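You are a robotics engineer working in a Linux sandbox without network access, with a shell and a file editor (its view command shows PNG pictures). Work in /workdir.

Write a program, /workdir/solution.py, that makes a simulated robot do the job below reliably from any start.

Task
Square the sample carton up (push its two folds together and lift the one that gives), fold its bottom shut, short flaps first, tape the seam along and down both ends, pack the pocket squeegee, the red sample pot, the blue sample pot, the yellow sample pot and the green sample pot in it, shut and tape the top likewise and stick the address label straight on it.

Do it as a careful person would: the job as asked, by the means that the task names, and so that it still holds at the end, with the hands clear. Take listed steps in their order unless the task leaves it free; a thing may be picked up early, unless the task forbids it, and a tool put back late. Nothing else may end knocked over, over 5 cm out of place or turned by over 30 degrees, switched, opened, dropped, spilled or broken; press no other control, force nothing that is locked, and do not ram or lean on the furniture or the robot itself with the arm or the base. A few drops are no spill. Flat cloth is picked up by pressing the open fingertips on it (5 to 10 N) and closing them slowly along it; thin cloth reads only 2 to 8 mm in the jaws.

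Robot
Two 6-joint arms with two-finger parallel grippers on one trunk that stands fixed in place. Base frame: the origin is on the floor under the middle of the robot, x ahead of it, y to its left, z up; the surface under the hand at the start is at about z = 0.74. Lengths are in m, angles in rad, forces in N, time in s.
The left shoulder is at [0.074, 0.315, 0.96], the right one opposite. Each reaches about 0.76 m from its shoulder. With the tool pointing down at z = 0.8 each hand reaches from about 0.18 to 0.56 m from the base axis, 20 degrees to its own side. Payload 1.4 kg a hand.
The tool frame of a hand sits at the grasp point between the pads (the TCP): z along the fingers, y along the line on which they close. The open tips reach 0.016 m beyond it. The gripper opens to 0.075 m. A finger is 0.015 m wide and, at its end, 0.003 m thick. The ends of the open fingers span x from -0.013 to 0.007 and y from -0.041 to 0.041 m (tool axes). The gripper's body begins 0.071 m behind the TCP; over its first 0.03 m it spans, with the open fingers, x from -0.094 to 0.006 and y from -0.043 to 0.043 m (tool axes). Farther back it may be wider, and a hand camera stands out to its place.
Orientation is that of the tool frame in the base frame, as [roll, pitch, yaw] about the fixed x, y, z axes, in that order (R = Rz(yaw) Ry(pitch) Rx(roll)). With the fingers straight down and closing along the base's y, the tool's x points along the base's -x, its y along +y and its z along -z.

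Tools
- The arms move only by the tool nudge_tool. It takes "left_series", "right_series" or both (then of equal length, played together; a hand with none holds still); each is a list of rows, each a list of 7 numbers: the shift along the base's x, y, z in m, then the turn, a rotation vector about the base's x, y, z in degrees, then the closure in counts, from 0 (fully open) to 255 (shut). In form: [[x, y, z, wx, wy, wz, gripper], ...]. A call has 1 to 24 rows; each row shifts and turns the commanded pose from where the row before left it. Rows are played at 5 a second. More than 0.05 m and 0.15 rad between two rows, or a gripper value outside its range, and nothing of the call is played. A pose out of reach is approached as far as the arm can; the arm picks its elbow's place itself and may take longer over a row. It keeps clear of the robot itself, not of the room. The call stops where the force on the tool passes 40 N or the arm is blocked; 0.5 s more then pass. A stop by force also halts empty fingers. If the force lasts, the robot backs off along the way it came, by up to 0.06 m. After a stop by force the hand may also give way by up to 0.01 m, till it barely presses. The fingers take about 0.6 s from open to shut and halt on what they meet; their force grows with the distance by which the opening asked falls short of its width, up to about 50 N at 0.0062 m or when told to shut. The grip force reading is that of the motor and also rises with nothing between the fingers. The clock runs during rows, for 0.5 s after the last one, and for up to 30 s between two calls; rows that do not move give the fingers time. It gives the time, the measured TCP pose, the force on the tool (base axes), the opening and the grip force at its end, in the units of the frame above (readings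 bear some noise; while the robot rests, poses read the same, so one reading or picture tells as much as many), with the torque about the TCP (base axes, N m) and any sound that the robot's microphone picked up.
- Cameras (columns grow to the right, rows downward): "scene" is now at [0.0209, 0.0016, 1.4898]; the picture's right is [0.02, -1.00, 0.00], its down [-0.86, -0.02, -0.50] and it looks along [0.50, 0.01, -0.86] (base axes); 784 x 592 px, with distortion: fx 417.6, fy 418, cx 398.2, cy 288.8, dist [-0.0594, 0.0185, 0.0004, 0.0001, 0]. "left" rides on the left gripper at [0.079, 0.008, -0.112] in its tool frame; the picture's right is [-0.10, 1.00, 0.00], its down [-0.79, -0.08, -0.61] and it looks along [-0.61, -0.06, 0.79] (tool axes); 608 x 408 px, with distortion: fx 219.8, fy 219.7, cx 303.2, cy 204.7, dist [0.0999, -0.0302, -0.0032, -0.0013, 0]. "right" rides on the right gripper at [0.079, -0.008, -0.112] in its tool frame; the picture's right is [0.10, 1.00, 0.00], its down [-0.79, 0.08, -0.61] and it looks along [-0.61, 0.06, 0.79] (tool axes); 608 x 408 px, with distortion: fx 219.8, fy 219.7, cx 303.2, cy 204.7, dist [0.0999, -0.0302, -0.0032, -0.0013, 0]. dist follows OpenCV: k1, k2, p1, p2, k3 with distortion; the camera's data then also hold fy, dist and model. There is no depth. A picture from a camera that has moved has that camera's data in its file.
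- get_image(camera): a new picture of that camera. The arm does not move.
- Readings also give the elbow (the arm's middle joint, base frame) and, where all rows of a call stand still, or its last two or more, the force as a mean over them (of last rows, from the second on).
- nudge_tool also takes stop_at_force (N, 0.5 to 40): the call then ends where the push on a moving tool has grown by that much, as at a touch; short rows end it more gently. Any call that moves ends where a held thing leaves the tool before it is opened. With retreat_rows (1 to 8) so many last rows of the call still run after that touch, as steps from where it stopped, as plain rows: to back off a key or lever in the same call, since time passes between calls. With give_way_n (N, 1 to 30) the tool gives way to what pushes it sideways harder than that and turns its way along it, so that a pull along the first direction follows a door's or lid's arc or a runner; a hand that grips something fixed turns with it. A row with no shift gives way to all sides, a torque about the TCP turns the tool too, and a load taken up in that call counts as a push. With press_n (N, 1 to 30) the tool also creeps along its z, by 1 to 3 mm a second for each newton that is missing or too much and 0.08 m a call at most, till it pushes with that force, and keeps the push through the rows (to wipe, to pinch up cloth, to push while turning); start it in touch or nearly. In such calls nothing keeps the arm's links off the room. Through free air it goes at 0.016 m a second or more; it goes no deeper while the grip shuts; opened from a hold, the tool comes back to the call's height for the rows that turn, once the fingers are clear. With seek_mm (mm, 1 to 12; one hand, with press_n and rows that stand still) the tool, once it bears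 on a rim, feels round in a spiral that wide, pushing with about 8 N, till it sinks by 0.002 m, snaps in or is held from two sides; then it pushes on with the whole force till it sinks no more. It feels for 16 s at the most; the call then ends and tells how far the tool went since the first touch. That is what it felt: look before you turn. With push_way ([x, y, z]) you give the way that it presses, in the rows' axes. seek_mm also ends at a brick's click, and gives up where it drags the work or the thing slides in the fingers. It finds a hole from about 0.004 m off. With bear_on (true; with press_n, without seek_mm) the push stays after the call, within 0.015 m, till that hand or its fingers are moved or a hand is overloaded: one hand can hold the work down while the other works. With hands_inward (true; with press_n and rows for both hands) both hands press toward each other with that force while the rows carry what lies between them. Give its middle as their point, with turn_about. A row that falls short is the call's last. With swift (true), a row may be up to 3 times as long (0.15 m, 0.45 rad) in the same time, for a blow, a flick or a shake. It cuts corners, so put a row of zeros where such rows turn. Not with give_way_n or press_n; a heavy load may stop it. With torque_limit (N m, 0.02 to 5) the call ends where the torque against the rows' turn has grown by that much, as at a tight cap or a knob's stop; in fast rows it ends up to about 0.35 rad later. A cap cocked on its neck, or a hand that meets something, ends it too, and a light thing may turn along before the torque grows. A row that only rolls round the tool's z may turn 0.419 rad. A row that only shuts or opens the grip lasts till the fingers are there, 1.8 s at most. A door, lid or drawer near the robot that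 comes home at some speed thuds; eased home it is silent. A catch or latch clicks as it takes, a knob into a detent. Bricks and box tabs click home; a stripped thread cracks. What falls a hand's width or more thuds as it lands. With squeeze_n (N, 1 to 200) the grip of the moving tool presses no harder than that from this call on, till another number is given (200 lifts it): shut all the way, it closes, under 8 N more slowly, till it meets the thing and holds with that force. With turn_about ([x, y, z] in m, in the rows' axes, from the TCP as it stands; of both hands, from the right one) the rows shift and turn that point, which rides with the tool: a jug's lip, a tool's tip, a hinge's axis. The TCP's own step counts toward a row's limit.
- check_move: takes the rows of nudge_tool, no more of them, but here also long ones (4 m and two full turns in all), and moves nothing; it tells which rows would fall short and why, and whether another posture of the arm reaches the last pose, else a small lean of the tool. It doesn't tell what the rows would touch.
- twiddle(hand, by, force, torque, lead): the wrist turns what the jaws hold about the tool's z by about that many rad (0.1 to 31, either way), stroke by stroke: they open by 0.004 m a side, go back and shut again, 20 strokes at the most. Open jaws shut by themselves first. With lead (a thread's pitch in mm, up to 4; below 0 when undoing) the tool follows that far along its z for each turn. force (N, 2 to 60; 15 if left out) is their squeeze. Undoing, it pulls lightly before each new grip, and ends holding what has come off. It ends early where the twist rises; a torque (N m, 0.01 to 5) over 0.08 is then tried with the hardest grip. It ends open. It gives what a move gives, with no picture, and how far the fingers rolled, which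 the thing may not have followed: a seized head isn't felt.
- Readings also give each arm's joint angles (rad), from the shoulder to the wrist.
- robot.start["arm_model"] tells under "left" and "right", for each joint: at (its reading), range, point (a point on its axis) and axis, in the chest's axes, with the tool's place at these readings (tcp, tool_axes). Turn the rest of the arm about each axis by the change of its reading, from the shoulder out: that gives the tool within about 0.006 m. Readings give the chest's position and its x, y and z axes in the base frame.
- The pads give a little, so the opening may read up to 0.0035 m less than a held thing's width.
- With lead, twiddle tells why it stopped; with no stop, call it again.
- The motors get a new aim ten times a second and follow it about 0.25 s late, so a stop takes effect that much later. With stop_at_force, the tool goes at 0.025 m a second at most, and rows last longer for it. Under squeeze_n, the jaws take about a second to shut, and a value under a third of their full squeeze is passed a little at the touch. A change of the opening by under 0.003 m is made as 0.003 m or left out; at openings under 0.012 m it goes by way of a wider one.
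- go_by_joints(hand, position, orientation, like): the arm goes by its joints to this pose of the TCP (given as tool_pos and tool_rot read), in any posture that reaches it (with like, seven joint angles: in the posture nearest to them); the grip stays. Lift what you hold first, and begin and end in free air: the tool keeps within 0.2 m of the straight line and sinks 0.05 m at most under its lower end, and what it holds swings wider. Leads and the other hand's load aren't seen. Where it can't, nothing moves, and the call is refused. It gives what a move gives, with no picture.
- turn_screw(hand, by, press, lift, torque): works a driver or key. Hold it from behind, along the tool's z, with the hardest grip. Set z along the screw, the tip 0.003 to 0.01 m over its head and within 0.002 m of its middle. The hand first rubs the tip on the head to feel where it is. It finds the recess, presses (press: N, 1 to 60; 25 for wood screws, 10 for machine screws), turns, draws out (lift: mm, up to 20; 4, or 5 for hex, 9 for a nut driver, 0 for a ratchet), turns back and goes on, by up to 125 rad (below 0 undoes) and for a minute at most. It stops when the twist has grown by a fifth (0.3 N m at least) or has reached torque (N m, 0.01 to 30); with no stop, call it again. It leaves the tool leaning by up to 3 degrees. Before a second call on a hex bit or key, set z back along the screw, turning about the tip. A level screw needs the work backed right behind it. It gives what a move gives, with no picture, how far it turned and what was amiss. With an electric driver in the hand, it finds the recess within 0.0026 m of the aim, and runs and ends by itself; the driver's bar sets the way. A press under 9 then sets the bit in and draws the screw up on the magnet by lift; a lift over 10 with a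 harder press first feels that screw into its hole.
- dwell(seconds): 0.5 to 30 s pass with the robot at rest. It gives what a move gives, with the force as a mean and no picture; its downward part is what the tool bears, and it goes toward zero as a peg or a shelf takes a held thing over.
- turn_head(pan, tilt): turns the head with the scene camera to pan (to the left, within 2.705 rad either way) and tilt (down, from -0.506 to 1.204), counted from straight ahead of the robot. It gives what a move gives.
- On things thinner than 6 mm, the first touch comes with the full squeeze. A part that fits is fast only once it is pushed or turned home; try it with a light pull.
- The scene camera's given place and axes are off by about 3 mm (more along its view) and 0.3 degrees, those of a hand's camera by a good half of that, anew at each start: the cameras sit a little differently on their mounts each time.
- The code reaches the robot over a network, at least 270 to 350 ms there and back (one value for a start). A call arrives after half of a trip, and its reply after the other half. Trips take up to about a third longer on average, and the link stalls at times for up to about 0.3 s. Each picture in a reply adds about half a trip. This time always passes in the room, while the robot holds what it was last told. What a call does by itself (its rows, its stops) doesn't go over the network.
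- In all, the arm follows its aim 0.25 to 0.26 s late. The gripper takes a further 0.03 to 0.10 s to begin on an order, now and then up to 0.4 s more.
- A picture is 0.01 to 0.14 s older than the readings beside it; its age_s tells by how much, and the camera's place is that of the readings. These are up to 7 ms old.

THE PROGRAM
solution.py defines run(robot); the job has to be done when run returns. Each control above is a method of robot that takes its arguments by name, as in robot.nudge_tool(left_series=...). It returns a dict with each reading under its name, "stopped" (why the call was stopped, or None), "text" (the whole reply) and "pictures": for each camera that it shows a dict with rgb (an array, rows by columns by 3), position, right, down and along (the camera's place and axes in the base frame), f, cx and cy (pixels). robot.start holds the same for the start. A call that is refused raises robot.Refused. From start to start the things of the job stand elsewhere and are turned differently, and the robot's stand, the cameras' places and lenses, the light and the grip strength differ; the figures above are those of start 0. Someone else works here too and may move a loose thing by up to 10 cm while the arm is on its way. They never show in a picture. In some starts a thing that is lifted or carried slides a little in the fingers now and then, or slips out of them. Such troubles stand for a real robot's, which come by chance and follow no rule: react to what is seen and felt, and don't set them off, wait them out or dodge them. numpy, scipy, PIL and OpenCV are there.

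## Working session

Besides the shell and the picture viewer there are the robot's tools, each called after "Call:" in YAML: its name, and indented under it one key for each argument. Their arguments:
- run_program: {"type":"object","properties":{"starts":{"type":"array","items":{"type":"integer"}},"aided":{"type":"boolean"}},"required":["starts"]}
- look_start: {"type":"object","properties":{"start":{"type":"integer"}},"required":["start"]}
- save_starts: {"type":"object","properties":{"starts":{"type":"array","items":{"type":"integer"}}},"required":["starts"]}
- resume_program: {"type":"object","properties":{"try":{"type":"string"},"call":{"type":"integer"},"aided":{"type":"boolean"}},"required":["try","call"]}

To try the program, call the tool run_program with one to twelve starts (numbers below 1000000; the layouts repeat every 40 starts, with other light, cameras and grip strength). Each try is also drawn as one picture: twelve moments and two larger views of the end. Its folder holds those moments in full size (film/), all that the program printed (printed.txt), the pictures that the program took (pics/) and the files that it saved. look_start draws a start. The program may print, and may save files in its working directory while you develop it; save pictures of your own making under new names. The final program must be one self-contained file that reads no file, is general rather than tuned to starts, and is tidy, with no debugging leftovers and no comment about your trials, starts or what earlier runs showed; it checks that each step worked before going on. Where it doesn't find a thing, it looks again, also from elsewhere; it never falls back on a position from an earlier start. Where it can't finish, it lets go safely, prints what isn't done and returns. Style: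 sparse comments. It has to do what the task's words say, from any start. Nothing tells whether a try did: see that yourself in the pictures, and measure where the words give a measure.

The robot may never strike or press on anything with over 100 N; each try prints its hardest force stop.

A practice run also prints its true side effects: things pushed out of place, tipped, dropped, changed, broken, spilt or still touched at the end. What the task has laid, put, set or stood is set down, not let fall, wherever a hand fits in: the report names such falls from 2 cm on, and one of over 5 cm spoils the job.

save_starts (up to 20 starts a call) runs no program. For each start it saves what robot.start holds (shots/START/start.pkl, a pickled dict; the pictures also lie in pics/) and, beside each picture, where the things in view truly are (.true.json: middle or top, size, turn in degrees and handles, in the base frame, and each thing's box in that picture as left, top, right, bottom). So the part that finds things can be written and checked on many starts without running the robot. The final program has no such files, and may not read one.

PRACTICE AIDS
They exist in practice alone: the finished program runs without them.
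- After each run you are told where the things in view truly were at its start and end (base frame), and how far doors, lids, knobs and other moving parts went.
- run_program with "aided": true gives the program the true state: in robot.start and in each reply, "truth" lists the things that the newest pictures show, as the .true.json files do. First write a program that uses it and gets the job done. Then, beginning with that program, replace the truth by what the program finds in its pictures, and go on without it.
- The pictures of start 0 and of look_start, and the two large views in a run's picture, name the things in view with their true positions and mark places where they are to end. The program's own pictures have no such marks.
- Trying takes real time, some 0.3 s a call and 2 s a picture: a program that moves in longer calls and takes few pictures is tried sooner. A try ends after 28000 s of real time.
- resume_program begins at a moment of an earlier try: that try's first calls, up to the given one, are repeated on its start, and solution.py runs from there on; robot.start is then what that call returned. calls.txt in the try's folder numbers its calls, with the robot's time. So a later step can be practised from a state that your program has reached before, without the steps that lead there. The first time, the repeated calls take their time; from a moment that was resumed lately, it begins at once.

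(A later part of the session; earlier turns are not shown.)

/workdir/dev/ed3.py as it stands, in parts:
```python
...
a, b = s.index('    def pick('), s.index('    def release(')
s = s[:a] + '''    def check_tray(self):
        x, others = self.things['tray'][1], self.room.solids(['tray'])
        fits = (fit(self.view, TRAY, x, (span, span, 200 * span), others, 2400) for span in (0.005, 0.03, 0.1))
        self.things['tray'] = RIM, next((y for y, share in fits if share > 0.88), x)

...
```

View /workdir/pics/v_tab.png

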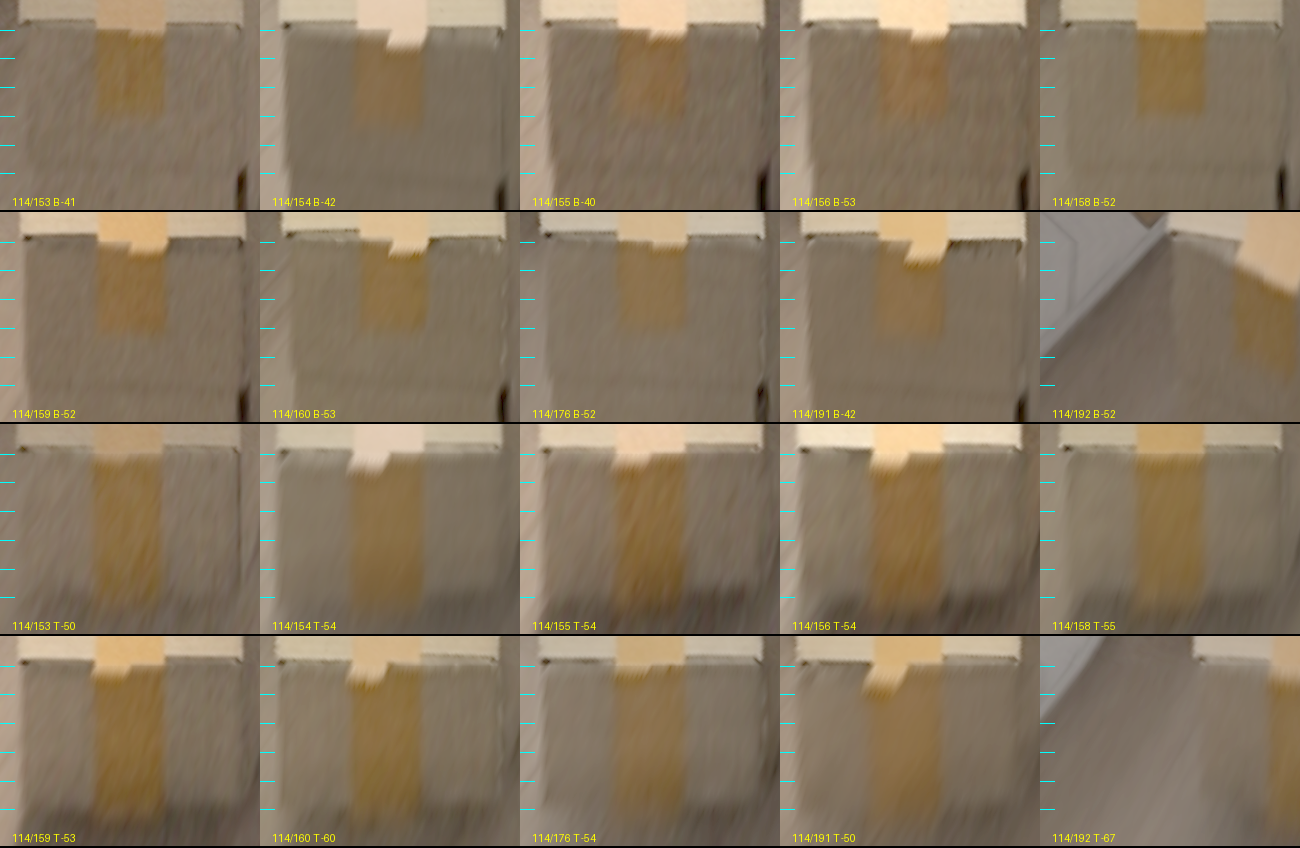

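View /workdir/pics/v_ends.png

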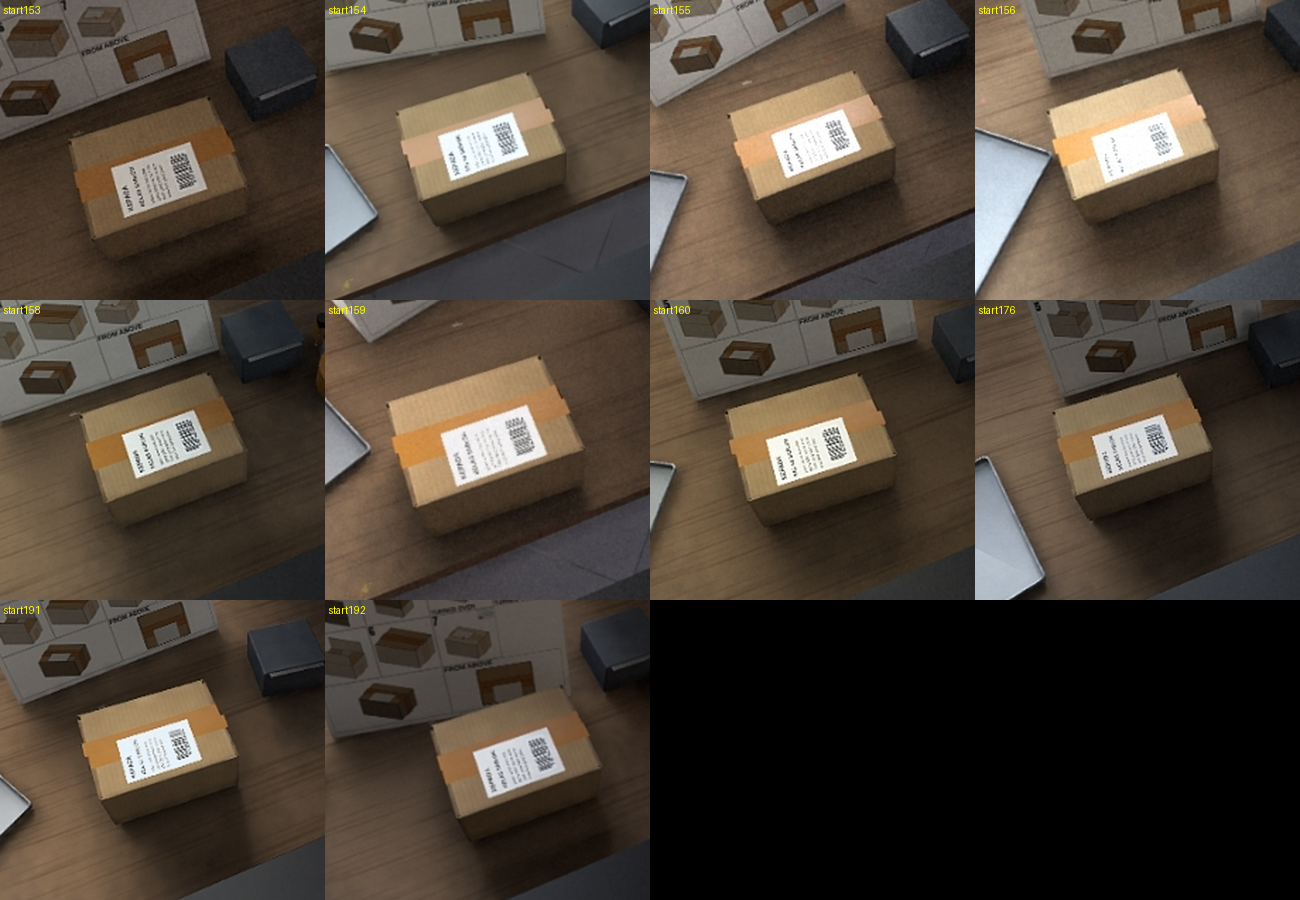

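View /workdir/pics/v_mid.png

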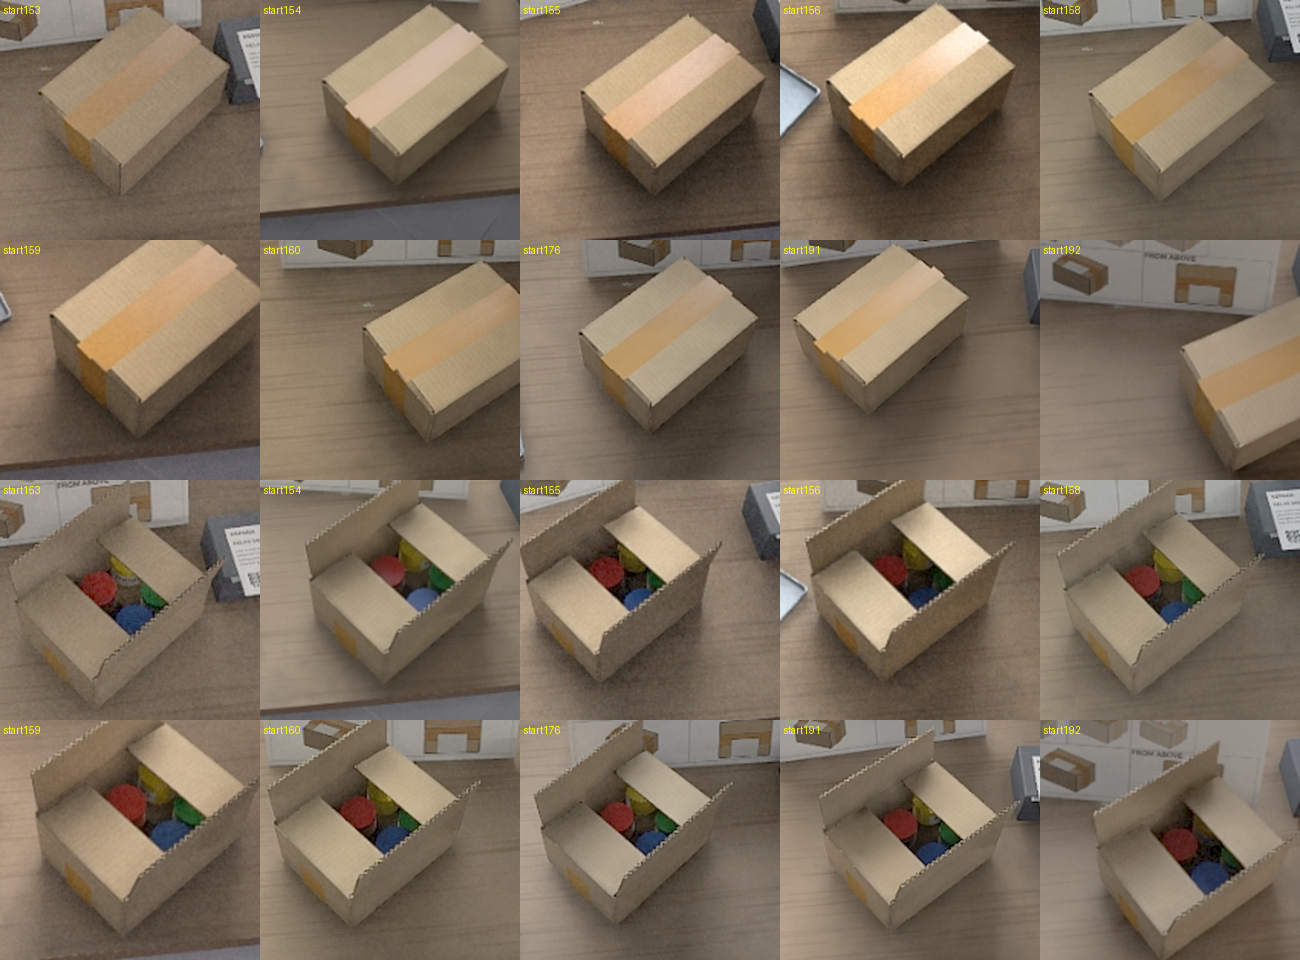

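View /workdir/pics/rend.png

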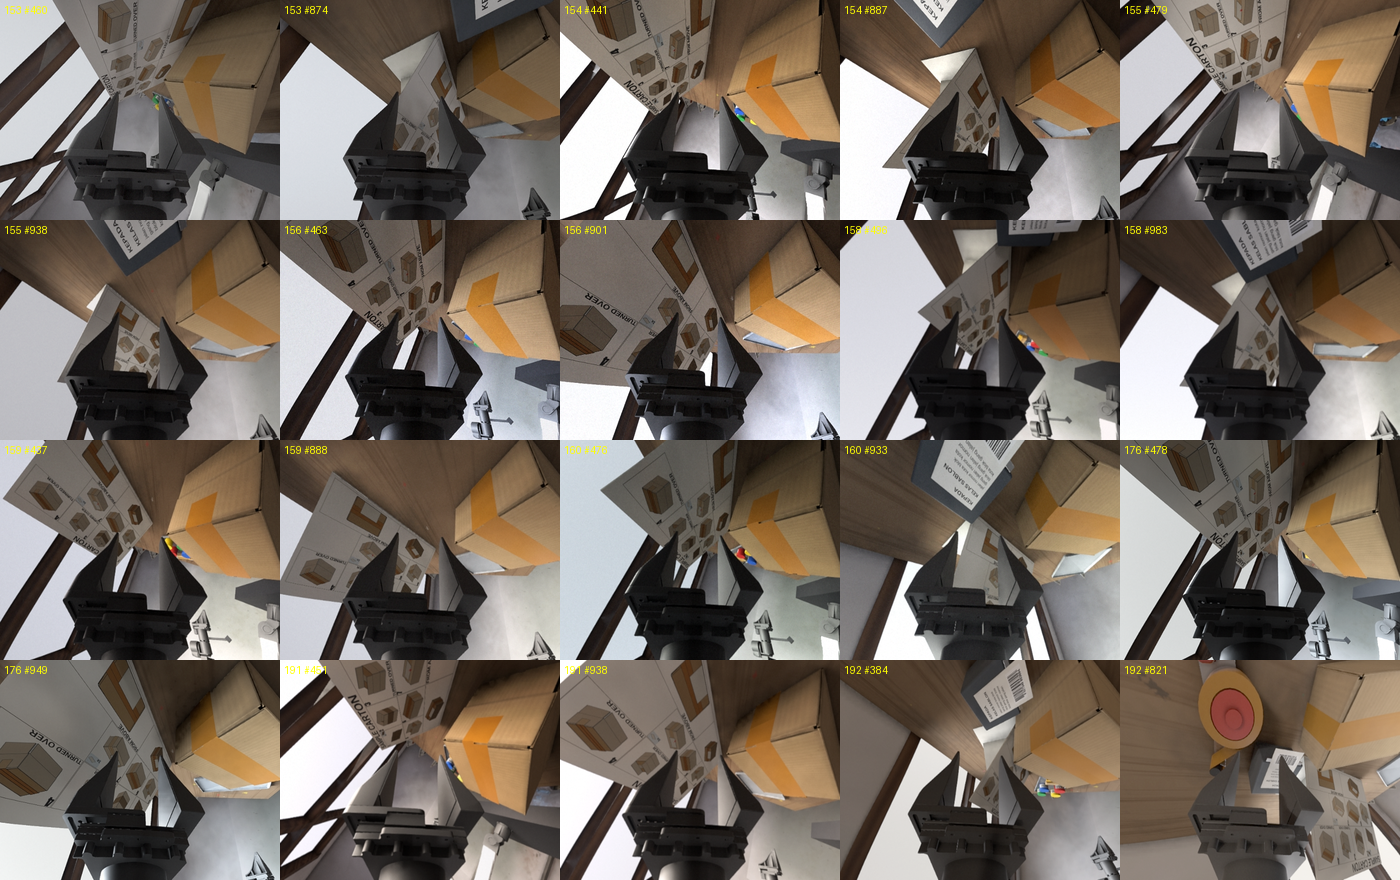

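View /workdir/pics/inside.png

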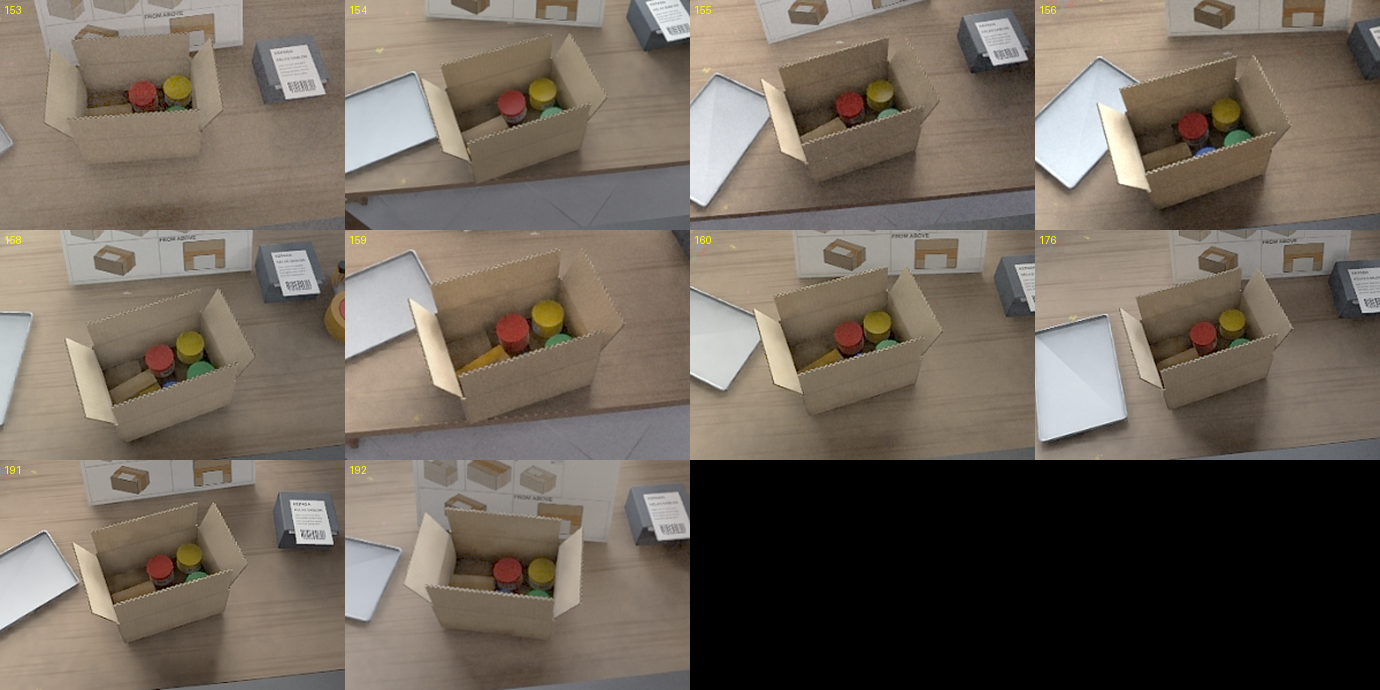

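```bash
cd /workdir/runs; show(){ echo "--- $1 @ $2"; awk -v n=$2 '$1>=n-6 && $1<=n+5' 114_start$1/calls.txt | cut -c1-170; }; show 153 90; show 176 127; show 158 580; show 158 700; show 158 836; show 159 272; show 159 315; show 191 888; grep -n "go_by_joints" ../solution.py; cat ../dev/tab2.py; ls 114_start153/pics | head -60 | tr '\n' ' '
```

```text
--- 153 @ 90
84 172.3 s nudge_tool
85 173.4 s nudge_tool
86 174.5 s nudge_tool
87 177.4 s nudge_tool
88 178.5 s nudge_tool
89 179.9 s nudge_tool
90 180.9 s go_by_joints
91 184.0 s nudge_tool
92 185.0 s go_by_joints
93 188.2 s nudge_tool
94 188.6 s get_image
95 195.0 s nudge_tool
--- 176 @ 127
121 263.8 s nudge_tool
122 264.8 s nudge_tool
123 266.9 s nudge_tool
124 268.6 s nudge_tool
125 269.7 s nudge_tool
126 271.2 s nudge_tool
127 272.3 s go_by_joints
128 275.7 s nudge_tool
129 276.8 s go_by_joints
130 279.7 s nudge_tool
131 280.0 s get_image
132 287.4 s nudge_tool
--- 158 @ 580
574 1246.2 s nudge_tool
575 1247.4 s nudge_tool
576 1251.0 s nudge_tool
577 1253.0 s nudge_tool
578 1254.0 s nudge_tool
579 1255.5 s nudge_tool
580 1256.5 s go_by_joints
581 1259.2 s nudge_tool
582 1260.8 s turn_head
583 1261.1 s get_image
584 1264.3 s turn_head
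585 1264.5 s get_image
--- 158 @ 700
694 1461.0 s nudge_tool
695 1464.5 s nudge_tool
696 1469.3 s nudge_tool
697 1469.6 s get_image
698 1472.5 s nudge_tool
699 1473.6 s nudge_tool
700 1474.6 s go_by_joints
701 1479.2 s nudge_tool
702 1479.5 s get_image
703 1481.0 s nudge_tool
704 1482.0 s nudge_tool
705 1483.4 s nudge_tool
--- 158 @ 836
830 1791.3 s nudge_tool
831 1793.6 s nudge_tool
832 1794.8 s nudge_tool
833 1796.2 s nudge_tool
834 1797.3 s go_by_joints
835 1800.7 s nudge_tool
836 1804.1 s nudge_tool
837 1805.7 s turn_head
838 1806.0 s get_image
839 1812.8 s nudge_tool
840 1813.9 s go_by_joints
841 1818.7 s nudge_tool
--- 159 @ 272
266 642.8 s nudge_tool
267 644.0 s nudge_tool
268 646.1 s nudge_tool
269 648.7 s nudge_tool
270 650.0 s nudge_tool
271 651.6 s nudge_tool
272 652.6 s go_by_joints
273 656.1 s nudge_tool
274 659.4 s nudge_tool
275 660.9 s turn_head
276 661.3 s get_image
277 667.2 s turn_head
--- 159 @ 315
309 721.5 s nudge_tool
310 723.7 s nudge_tool
311 725.8 s nudge_tool
312 727.6 s turn_head
313 727.9 s get_image
314 730.8 s nudge_tool
315 731.9 s go_by_joints
316 737.0 s nudge_tool
317 737.3 s get_image
318 738.8 s nudge_tool
319 739.9 s nudge_tool
320 741.0 s nudge_tool
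--- 191 @ 888
882 1876.2 s nudge_tool
883 1880.8 s nudge_tool
884 1883.2 s nudge_tool
885 1885.0 s nudge_tool
886 1887.8 s nudge_tool
887 1889.4 s nudge_tool
888 1890.5 s go_by_joints
889 1893.9 s nudge_tool
890 1897.2 s nudge_tool
891 1899.4 s nudge_tool
892 1900.6 s nudge_tool
893 1901.6 s nudge_tool
212:            self.call('go_by_joints', hand=h, position=list(p), orientation=list(Rotation.from_matrix(R).as_euler('xyz')),
"""tab2.py RUN : rectified left end wall after the bottom taping (upper rows) and after the top taping; lines every 2 cm"""
import sys, glob, json, numpy as np, cv2
from multiprocessing import Pool
from PIL import Image, ImageDraw
import final_106 as F
import os
ds = [d for a in sys.argv[1:] for d in sorted(glob.glob('/workdir/runs/%s_*' % a)) if os.path.exists(d + '/calls.txt') and len(open(d + '/calls.txt').readlines()) > 820]
def one(d):
    calls = [l.split() for l in open(d + '/calls.txt')]
    pics = sorted(glob.glob(d + '/pics/*.png'), key=lambda f: int(f.split('/')[-1].split('_')[0]))[3:]
    at = dict(zip([int(c[0]) for c in calls if c[3] == 'get_image'], pics))
    t = [float(c[1]) for c in calls]
    dw = [(int(c[0]), t[k] - t[k - 1]) for k, c in enumerate(calls) if c[3] == 'dwell']
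    spread = [n for n, s in dw if 5.9 < s < 7.4][0]
    scene = [n for n in at if 'scene' in at[n]]
    before = [n for n in scene if n < spread]
    late = [n for n in scene if n > dw[-1][0]]
    out = []
    for roll, n in ((90, before[int(np.argmax(np.diff(before))) + 1]), (270, late[int(np.argmax(np.diff(late))) + 1])):
        c = json.load(open(at[n][:-3] + 'json')); c['rgb'] = np.array(Image.open(at[n]).convert('RGB'))
        v = F.View(c); v.free = np.ones((v.h, v.w), np.float32)
        sh = F.Carton(roll)
        best = None
        for g in ((0.43, -0.1, -53), (0.41, -0.07, -48), (0.45, -0.08, -50), (0.40, -0.11, -55)):
            x = F.fit(v, sh, np.r_[g, 90, 90, 90, 90, 90], (0.05, 0.05, 15, 0, 0, 0, 0, 0), (), 5000)[0]
            x, s = F.fit(v, sh, x, (0.008, 0.008, 3, 0, 0, 0, 0, 0))
            if best is None or s > best[1]: best = x, s
        x, s = best
        cc, u, w = F.axes_of(x, F.MIDDLE[roll] + 0.053)
        a = np.linspace(0.09, -0.09, 260); z = np.arange(-30, 180) * 0.18 / 259
        end = cc - (F.HALF_L + 0.002) * u
        pts = end + a[None, :, None] * w + np.where(z > 0, -z, 0)[:, None, None] * F.Z + np.where(z < 0, -z, 0)[:, None, None] * u
        m = v.sample(pts) / 255.
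        col = np.log(cv2.GaussianBlur(v.rgb.astype(np.float32), (0, 0), 0.8) + 10)
        line = end - np.arange(0.01, 0.066, 0.005)[:, None] * F.Z
        st, cd = (v.sample(line[:, None] + np.outer(o, w), col).mean(1) for o in ((-0.012, 0, 0.012), (-0.045, 0.045)))
        dd = st - cd
        open('/tmp/prof.txt', 'a').write('%s %s %s\n' % (d.split('/')[-1].replace('_start', '/'), 'B' if roll == 90 else 'T', ' '.join('%3.0f' % t for t in 100 * (dd[:, 0] - dd[:, 2]))))
        m = m ** (np.log(0.45) / np.log(m[40:160].mean()))
        im = Image.fromarray((255 * m).astype(np.uint8)); dr = ImageDraw.Draw(im)
        for k in range(6): dr.line((0, 30 + k * 0.02 / 0.18 * 259, 14, 30 + k * 0.02 / 0.18 * 259), fill='cyan')
        out.append((im, '%s %s %.0f' % (d.split('/')[-1].replace('_start', '/'), 'B' if roll == 90 else 'T', x[2])))
    return out
def safe(d):
    try: return one(d)
    except Exception as e: print(d, e); return []
with Pool(2) as p: res = p.map(safe, ds)
k = 5 if len(ds) <= 12 else 10
W, H = 1300 // k, 1060 // k
tiles = [im for r in res for im in r]
if k == 5: tiles = tiles[::2] + tiles[1::2]
S = Image.new('RGB', (1300, H * ((len(tiles) + k - 1) // k)))
for i, (im, text) in enumerate(tiles):
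    im = im.resize((W, H - 2), Image.LANCZOS); ImageDraw.Draw(im).text((12, H - 16), text, fill='yellow')
    S.paste(im, (i % k * W, i // k * H))
S.save('/workdir/pics/b.png')
000_left.json 000_left.png 000_right.json 000_right.png 000_scene.json 000_scene.png 003_scene.json 003_scene.png 005_scene.json 005_scene.png 007_scene.json 007_scene.png 010_left.json 010_left.png 012_left.json 012_left.png 015_left.json 015_left.png 017_left.json 017_left.png 021_left.json 021_left.png 024_left.json 024_left.png 029_right.json 029_right.png 031_right.json 031_right.png 034_right.json 034_right.png 038_right.json 038_right.png 040_right.json 040_right.png 043_right.json 043_right.png 047_scene.json 047_scene.png 049_scene.json 049_scene.png 051_scene.json 051_scene.png 053_scene.json 053_scene.png 054_scene.json 054_scene.png 056_scene.json 056_scene.png 058_scene.json 058_scene.png 062_scene.json 062_scene.png 079_scene.json 079_scene.png 082_scene.json 082_scene.png 096_scene.json 096_scene.png 099_scene.json 099_scene.png 
```

```bash
cd /workdir; n=$(grep -n "go_by_joints" solution.py | head -1 | cut -d: -f1); sed -n "$((n-60)),$((n+60))p" solution.py; sed -n '/^def run/,$p' solution.py
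```

```text
def blend(a, b, t):
    return a[0] + t * (b[0] - a[0]), expm(t * logm(b[1] @ a[1].T)) @ a[1], a[2] + t * (b[2] - a[2])


def shifted(pose, d):
    return (pose[0] + d, *pose[1:])


class Calibration:
    """How an arm truly stands: joint zeros, shift and turn of its foot, shift and turn of its camera."""
    SIGMA = np.r_[np.radians([0.6, 0.6, 1.0, 4.0, 3.0, 1.0]), [0.012] * 3, np.radians([0.4, 0.7, 0.3]),
                  [0.0017] * 3, np.radians([0.2] * 3)]

    def __init__(self, hand, x=None):
        self.hand = hand
        self.x = np.zeros(18) if x is None else x
        self.foot = vec(0.06, 0.3 * SIDE[hand], 0.92)
        self.tilt = expm(self.x[9:12])

    def true(self, p, R):
        p, R = chain(self.hand, ik(self.hand, p, R)[0] + self.x[:6])[:2]
        return self.foot + self.tilt @ (p - self.foot) + self.x[6:9], self.tilt @ R

    def joints(self, p, R):
        q, margin = ik(self.hand, self.foot + self.tilt.T @ (p - self.x[6:9] - self.foot), self.tilt.T @ R)
        q = q - self.x[:6]
        return q, min(np.min(q - Q_MIN), np.min(Q_MAX - q), margin)

    def read(self, p, R):
        return chain(self.hand, self.joints(p, R)[0])[:2]

    def camera(self, reading, place, axes):
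        p, R = self.true(*reading)
        to_true = R @ reading[1].T
        return p + to_true @ (place - reading[0]) + R @ self.x[12:15], R @ expm(self.x[15:18]) @ R.T @ to_true @ axes


class Body:
    """The two arms and the cameras, in true coordinates. Forces are made by bending the soft joints."""
    STIFFNESS = vec(80, 80, 70, 10, 11, 10)

    def __init__(self, robot):
        self.robot = robot
        self.last = robot.start
        self.cal = {h: Calibration(h) for h in SIDE}
        self.grip = {h: 0.0 for h in SIDE}
        self.load = {h: (0.0, np.zeros(3)) for h in SIDE}
        self.head, self.heard = np.zeros(6), ''
        self.sent, self.goal, self.trim, self.astray = {}, {}, {}, set()
        for h in SIDE:
            self.rebase(h, self.reading(h))

    def rebase(self, h, sent):
        self.sent[h], self.goal[h], self.trim[h] = sent, pressing(self.pose(h)), np.zeros(6)

    def anchor(self, h, pose=None):
        """Makes the robot's commanded pose known again, here or at that pose; for a hand in free air."""
        p, R = self.cal[h].read(*pose) if pose else self.reading(h)
        try:
            self.call('go_by_joints', hand=h, position=list(p), orientation=list(Rotation.from_matrix(R).as_euler('xyz')),
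                      like=self.last[h + '_joint angles'])
        except self.robot.Refused:
            return
        self.rebase(h, (p, R))
        self.astray.discard(h)

    def call(self, name, **args):
        reply = getattr(self.robot, name)(**args)
        if 'left_tool_pos' in reply:
            self.last = reply
        self.heard += ' '.join(line for line in reply['text'].split('\n') if 'heard' in line)
        return reply

    def reading(self, h):
        return np.array(self.last[h + '_tool_pos']), Rotation.from_euler('xyz', self.last[h + '_tool_rot']).as_matrix()

    def pose(self, h):
        return self.cal[h].true(*self.reading(h))

    def aim(self, h):
        return self.goal[h][:2]

    def lag(self, h):
        return self.pose(h)[0] - self.aim(h)[0]

    def width(self, h):
        return self.last[h + '_gripper_width']

    def opening(self, h):
        return max(self.width(h) * (self.grip[h] == 255), 0.075 * (1 - self.grip[h] / 255))

    def margin(self, h, pose):
        """How far, in rad, the joints stay from their limits, also when they are bent for a push."""
        q, margin = self.cal[h].joints(*pose[:2])
        if len(pose) > 2 and pose[2].any():
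            q = q + self.bend(h, q, pose[2])
            margin = min(margin, np.min(q - Q_MIN) + 0.04, np.min(Q_MAX - q) + 0.04)
        return margin

    def look(self, camera='scene'):
        view = View(self.call('get_image', camera=camera)['pictures'][camera])
        view.name = camera
        view.given = view.p, view.R
        view.hands = {h: (*self.pose(h), self.width(h)) for h in SIDE}
        if camera == 'scene':
            view.p, view.R = view.p + view.R @ self.head[:3], view.R @ expm(self.head[3:])
        else:
            view.reading = self.reading(camera)
            view.p, view.R = self.cal[camera].camera(view.reading, *view.given)
        return view

    def bend(self, h, q, push):
        p, R, points, axes = chain(h, q)
        weight, centre = self.load[h]
        force, moment = push[:3] + weight * Z, push[3:] + cross(R @ centre, weight * Z)
        return (axes * (np.cross(p - points, force) + moment)).sum(1) / self.STIFFNESS

    def command(self, h, pose):
        """The pose to ask for, so that the arm gets to this one under its load and its push."""
        q = self.cal[h].joints(*pose[:2])[0]
def run(robot):
    job = Job(robot)
    steps = job.steps()
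    for i, (_, step) in enumerate(steps):
        try:
            job.attempt(step)
        except (Trouble, robot.Refused) as trouble:
            print(f'Stopped, as {trouble}. Not done:', '; '.join(text for text, _ in steps[i:]))
            return
```

```bash
cd /workdir/dev; cat > around.py <<'E'
import sys, glob
from PIL import Image, ImageDraw
rows = [a.split(':') for a in sys.argv[2:]]
S = Image.new('RGB', (1400, 264 * len(rows)))
for r, (s, n) in enumerate(rows):
    d = '/workdir/runs/%s_start%s' % (sys.argv[1], s); n = int(n)
    calls = [l.split() for l in open(d + '/calls.txt')]
    pics = sorted(glob.glob(d + '/pics/*.png'), key=lambda f: int(f.split('/')[-1].split('_')[0]))[3:]
    at = dict(zip([int(c[0]) for c in calls if c[3] == 'get_image'], pics))
    ks = [k for k in at if k < n][-2:] + [k for k in at if k > n][:2]
    for i, k in enumerate(ks):
        im = Image.open(at[k]).convert('RGB').resize((350, 264), Image.LANCZOS); ImageDraw.Draw(im).text((4, 4), '%s #%d' % (s, k), fill='yellow'); S.paste(im, (350 * i, 264 * r))
        print(s, k, at[k])
S.save('/workdir/pics/around.png')
E
python3 around.py 114 153:89 176:126 158:579 158:833 159:271 191:887
for s in 153:55:100 176:95:135; do IFS=: read a b c <<<$s; echo "-- $a"; awk -v b=$b -v c=$c '$1>=b && $1<=c {printf "%s %s %s | ", $1,$2,$4}' ../runs/114_start$a/calls.txt; echo; done; grep -n "    def " ../solution.py | sed -n '/class Job/,$p' | head -5; awk '/^class Job/{f=1} f&&/    def /{print NR": "$0}' ../solution.py
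```

```text
153 80 /workdir/runs/114_start153/pics/096_scene.png
153 83 /workdir/runs/114_start153/pics/099_scene.png
153 94 /workdir/runs/114_start153/pics/111_scene.png
153 97 /workdir/runs/114_start153/pics/115_scene.png
176 116 /workdir/runs/114_start176/pics/139_scene.png
176 119 /workdir/runs/114_start176/pics/142_scene.png
176 131 /workdir/runs/114_start176/pics/155_scene.png
176 134 /workdir/runs/114_start176/pics/158_scene.png
158 570 /workdir/runs/114_start158/pics/606_scene.png
158 573 /workdir/runs/114_start158/pics/609_left.png
158 583 /workdir/runs/114_start158/pics/619_scene.png
158 585 /workdir/runs/114_start158/pics/621_scene.png
158 820 /workdir/runs/114_start158/pics/856_scene.png
158 824 /workdir/runs/114_start158/pics/860_right.png
158 838 /workdir/runs/114_start158/pics/874_scene.png
158 842 /workdir/runs/114_start158/pics/878_scene.png
159 259 /workdir/runs/114_start159/pics/291_scene.png
159 263 /workdir/runs/114_start159/pics/295_right.png
159 276 /workdir/runs/114_start159/pics/308_scene.png
159 278 /workdir/runs/114_start159/pics/310_scene.png
191 824 /workdir/runs/114_start191/pics/858_scene.png
191 835 /workdir/runs/114_start191/pics/869_scene.png
191 901 /workdir/runs/114_start191/pics/936_scene.png
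191 903 /workdir/runs/114_start191/pics/938_right.png
-- 153
55 121.7 nudge_tool | 56 123.0 nudge_tool | 57 124.5 nudge_tool | 58 126.0 nudge_tool | 59 127.3 nudge_tool | 60 128.5 nudge_tool | 61 129.5 nudge_tool | 62 131.0 nudge_tool | 63 132.4 nudge_tool | 64 137.3 nudge_tool | 65 137.7 get_image | 66 139.3 nudge_tool | 67 144.3 nudge_tool | 68 144.7 get_image | 69 147.0 nudge_tool | 70 148.0 nudge_tool | 71 149.1 nudge_tool | 72 151.1 nudge_tool | 73 152.3 nudge_tool | 74 153.8 nudge_tool | 75 155.0 nudge_tool | 76 156.1 nudge_tool | 77 157.5 nudge_tool | 78 159.0 nudge_tool | 79 163.9 nudge_tool | 80 164.2 get_image | 81 166.4 nudge_tool | 82 169.5 nudge_tool | 83 169.9 get_image | 84 172.3 nudge_tool | 85 173.4 nudge_tool | 86 174.5 nudge_tool | 87 177.4 nudge_tool | 88 178.5 nudge_tool | 89 179.9 nudge_tool | 90 180.9 go_by_joints | 91 184.0 nudge_tool | 92 185.0 go_by_joints | 93 188.2 nudge_tool | 94 188.6 get_image | 95 195.0 nudge_tool | 96 199.8 nudge_tool | 97 200.2 get_image | 98 202.5 nudge_tool | 99 203.5 nudge_tool | 100 204.5 nudge_tool | 
-- 176
95 207.2 get_image | 96 209.2 nudge_tool | 97 213.4 nudge_tool | 98 213.7 get_image | 99 216.1 nudge_tool | 100 217.1 nudge_tool | 101 218.1 nudge_tool | 102 222.2 nudge_tool | 103 225.5 nudge_tool | 104 227.3 nudge_tool | 105 229.0 nudge_tool | 106 230.6 nudge_tool | 107 232.3 nudge_tool | 108 233.9 nudge_tool | 109 235.4 nudge_tool | 110 239.2 dwell | 111 243.1 nudge_tool | 112 244.7 nudge_tool | 113 246.0 nudge_tool | 114 247.4 nudge_tool | 115 251.1 nudge_tool | 116 251.4 get_image | 117 256.6 nudge_tool | 118 260.0 nudge_tool | 119 260.4 get_image | 120 262.7 nudge_tool | 121 263.8 nudge_tool | 122 264.8 nudge_tool | 123 266.9 nudge_tool | 124 268.6 nudge_tool | 125 269.7 nudge_tool | 126 271.2 nudge_tool |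 127 272.3 go_by_joints | 128 275.7 nudge_tool | 129 276.8 go_by_joints | 130 279.7 nudge_tool | 131 280.0 get_image | 132 287.4 nudge_tool | 133 291.5 nudge_tool | 134 291.9 get_image | 135 294.1 nudge_tool | 
2458:     def plan_grip(self, name, x):
2463:         def worth(d):
2478:     def check_tray(self):
2483:     def pick(self, name):
2487:         def grasp(x):
2494:         def grips_well():
2511:     def has_hold(self):
2517:     def release(self, opening):
2521:     def bring_near(self, name, angles):
2547:     def floor_stations(self, name, x):
2557:     def way_out(self, x, pose):
2562:     def carry_over(self, name, pose):
2575:     def lower_in(self, name):
2594:     def put_in(self, name):
2611:     def packing_room(self, x):
2618:     def spread(self):
2622:         def station(x, angle, moment=0.0):
2634:     def pack(self, name):
2648:     def label_grip(self, x, more=()):
2656:     def label_place(self, x):
2660:     def labelling_room(self, x):
2669:     def peel(self):
2697:     def lay_label(self, middle, u):
2700:     def leave_label(self, middle, u):
2707:     def smooth_label(self, middle, u):
2726:     def label(self):
2727:         def over(x):
2746:     def lay_down(self):
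2752:     def return_label(self):
2759:     def withdraw(self):
2768:     def let_go(self, for_good):
2779:     def attempt(self, step):
2793:     def steps(self):
2794:         def closing(end):
```

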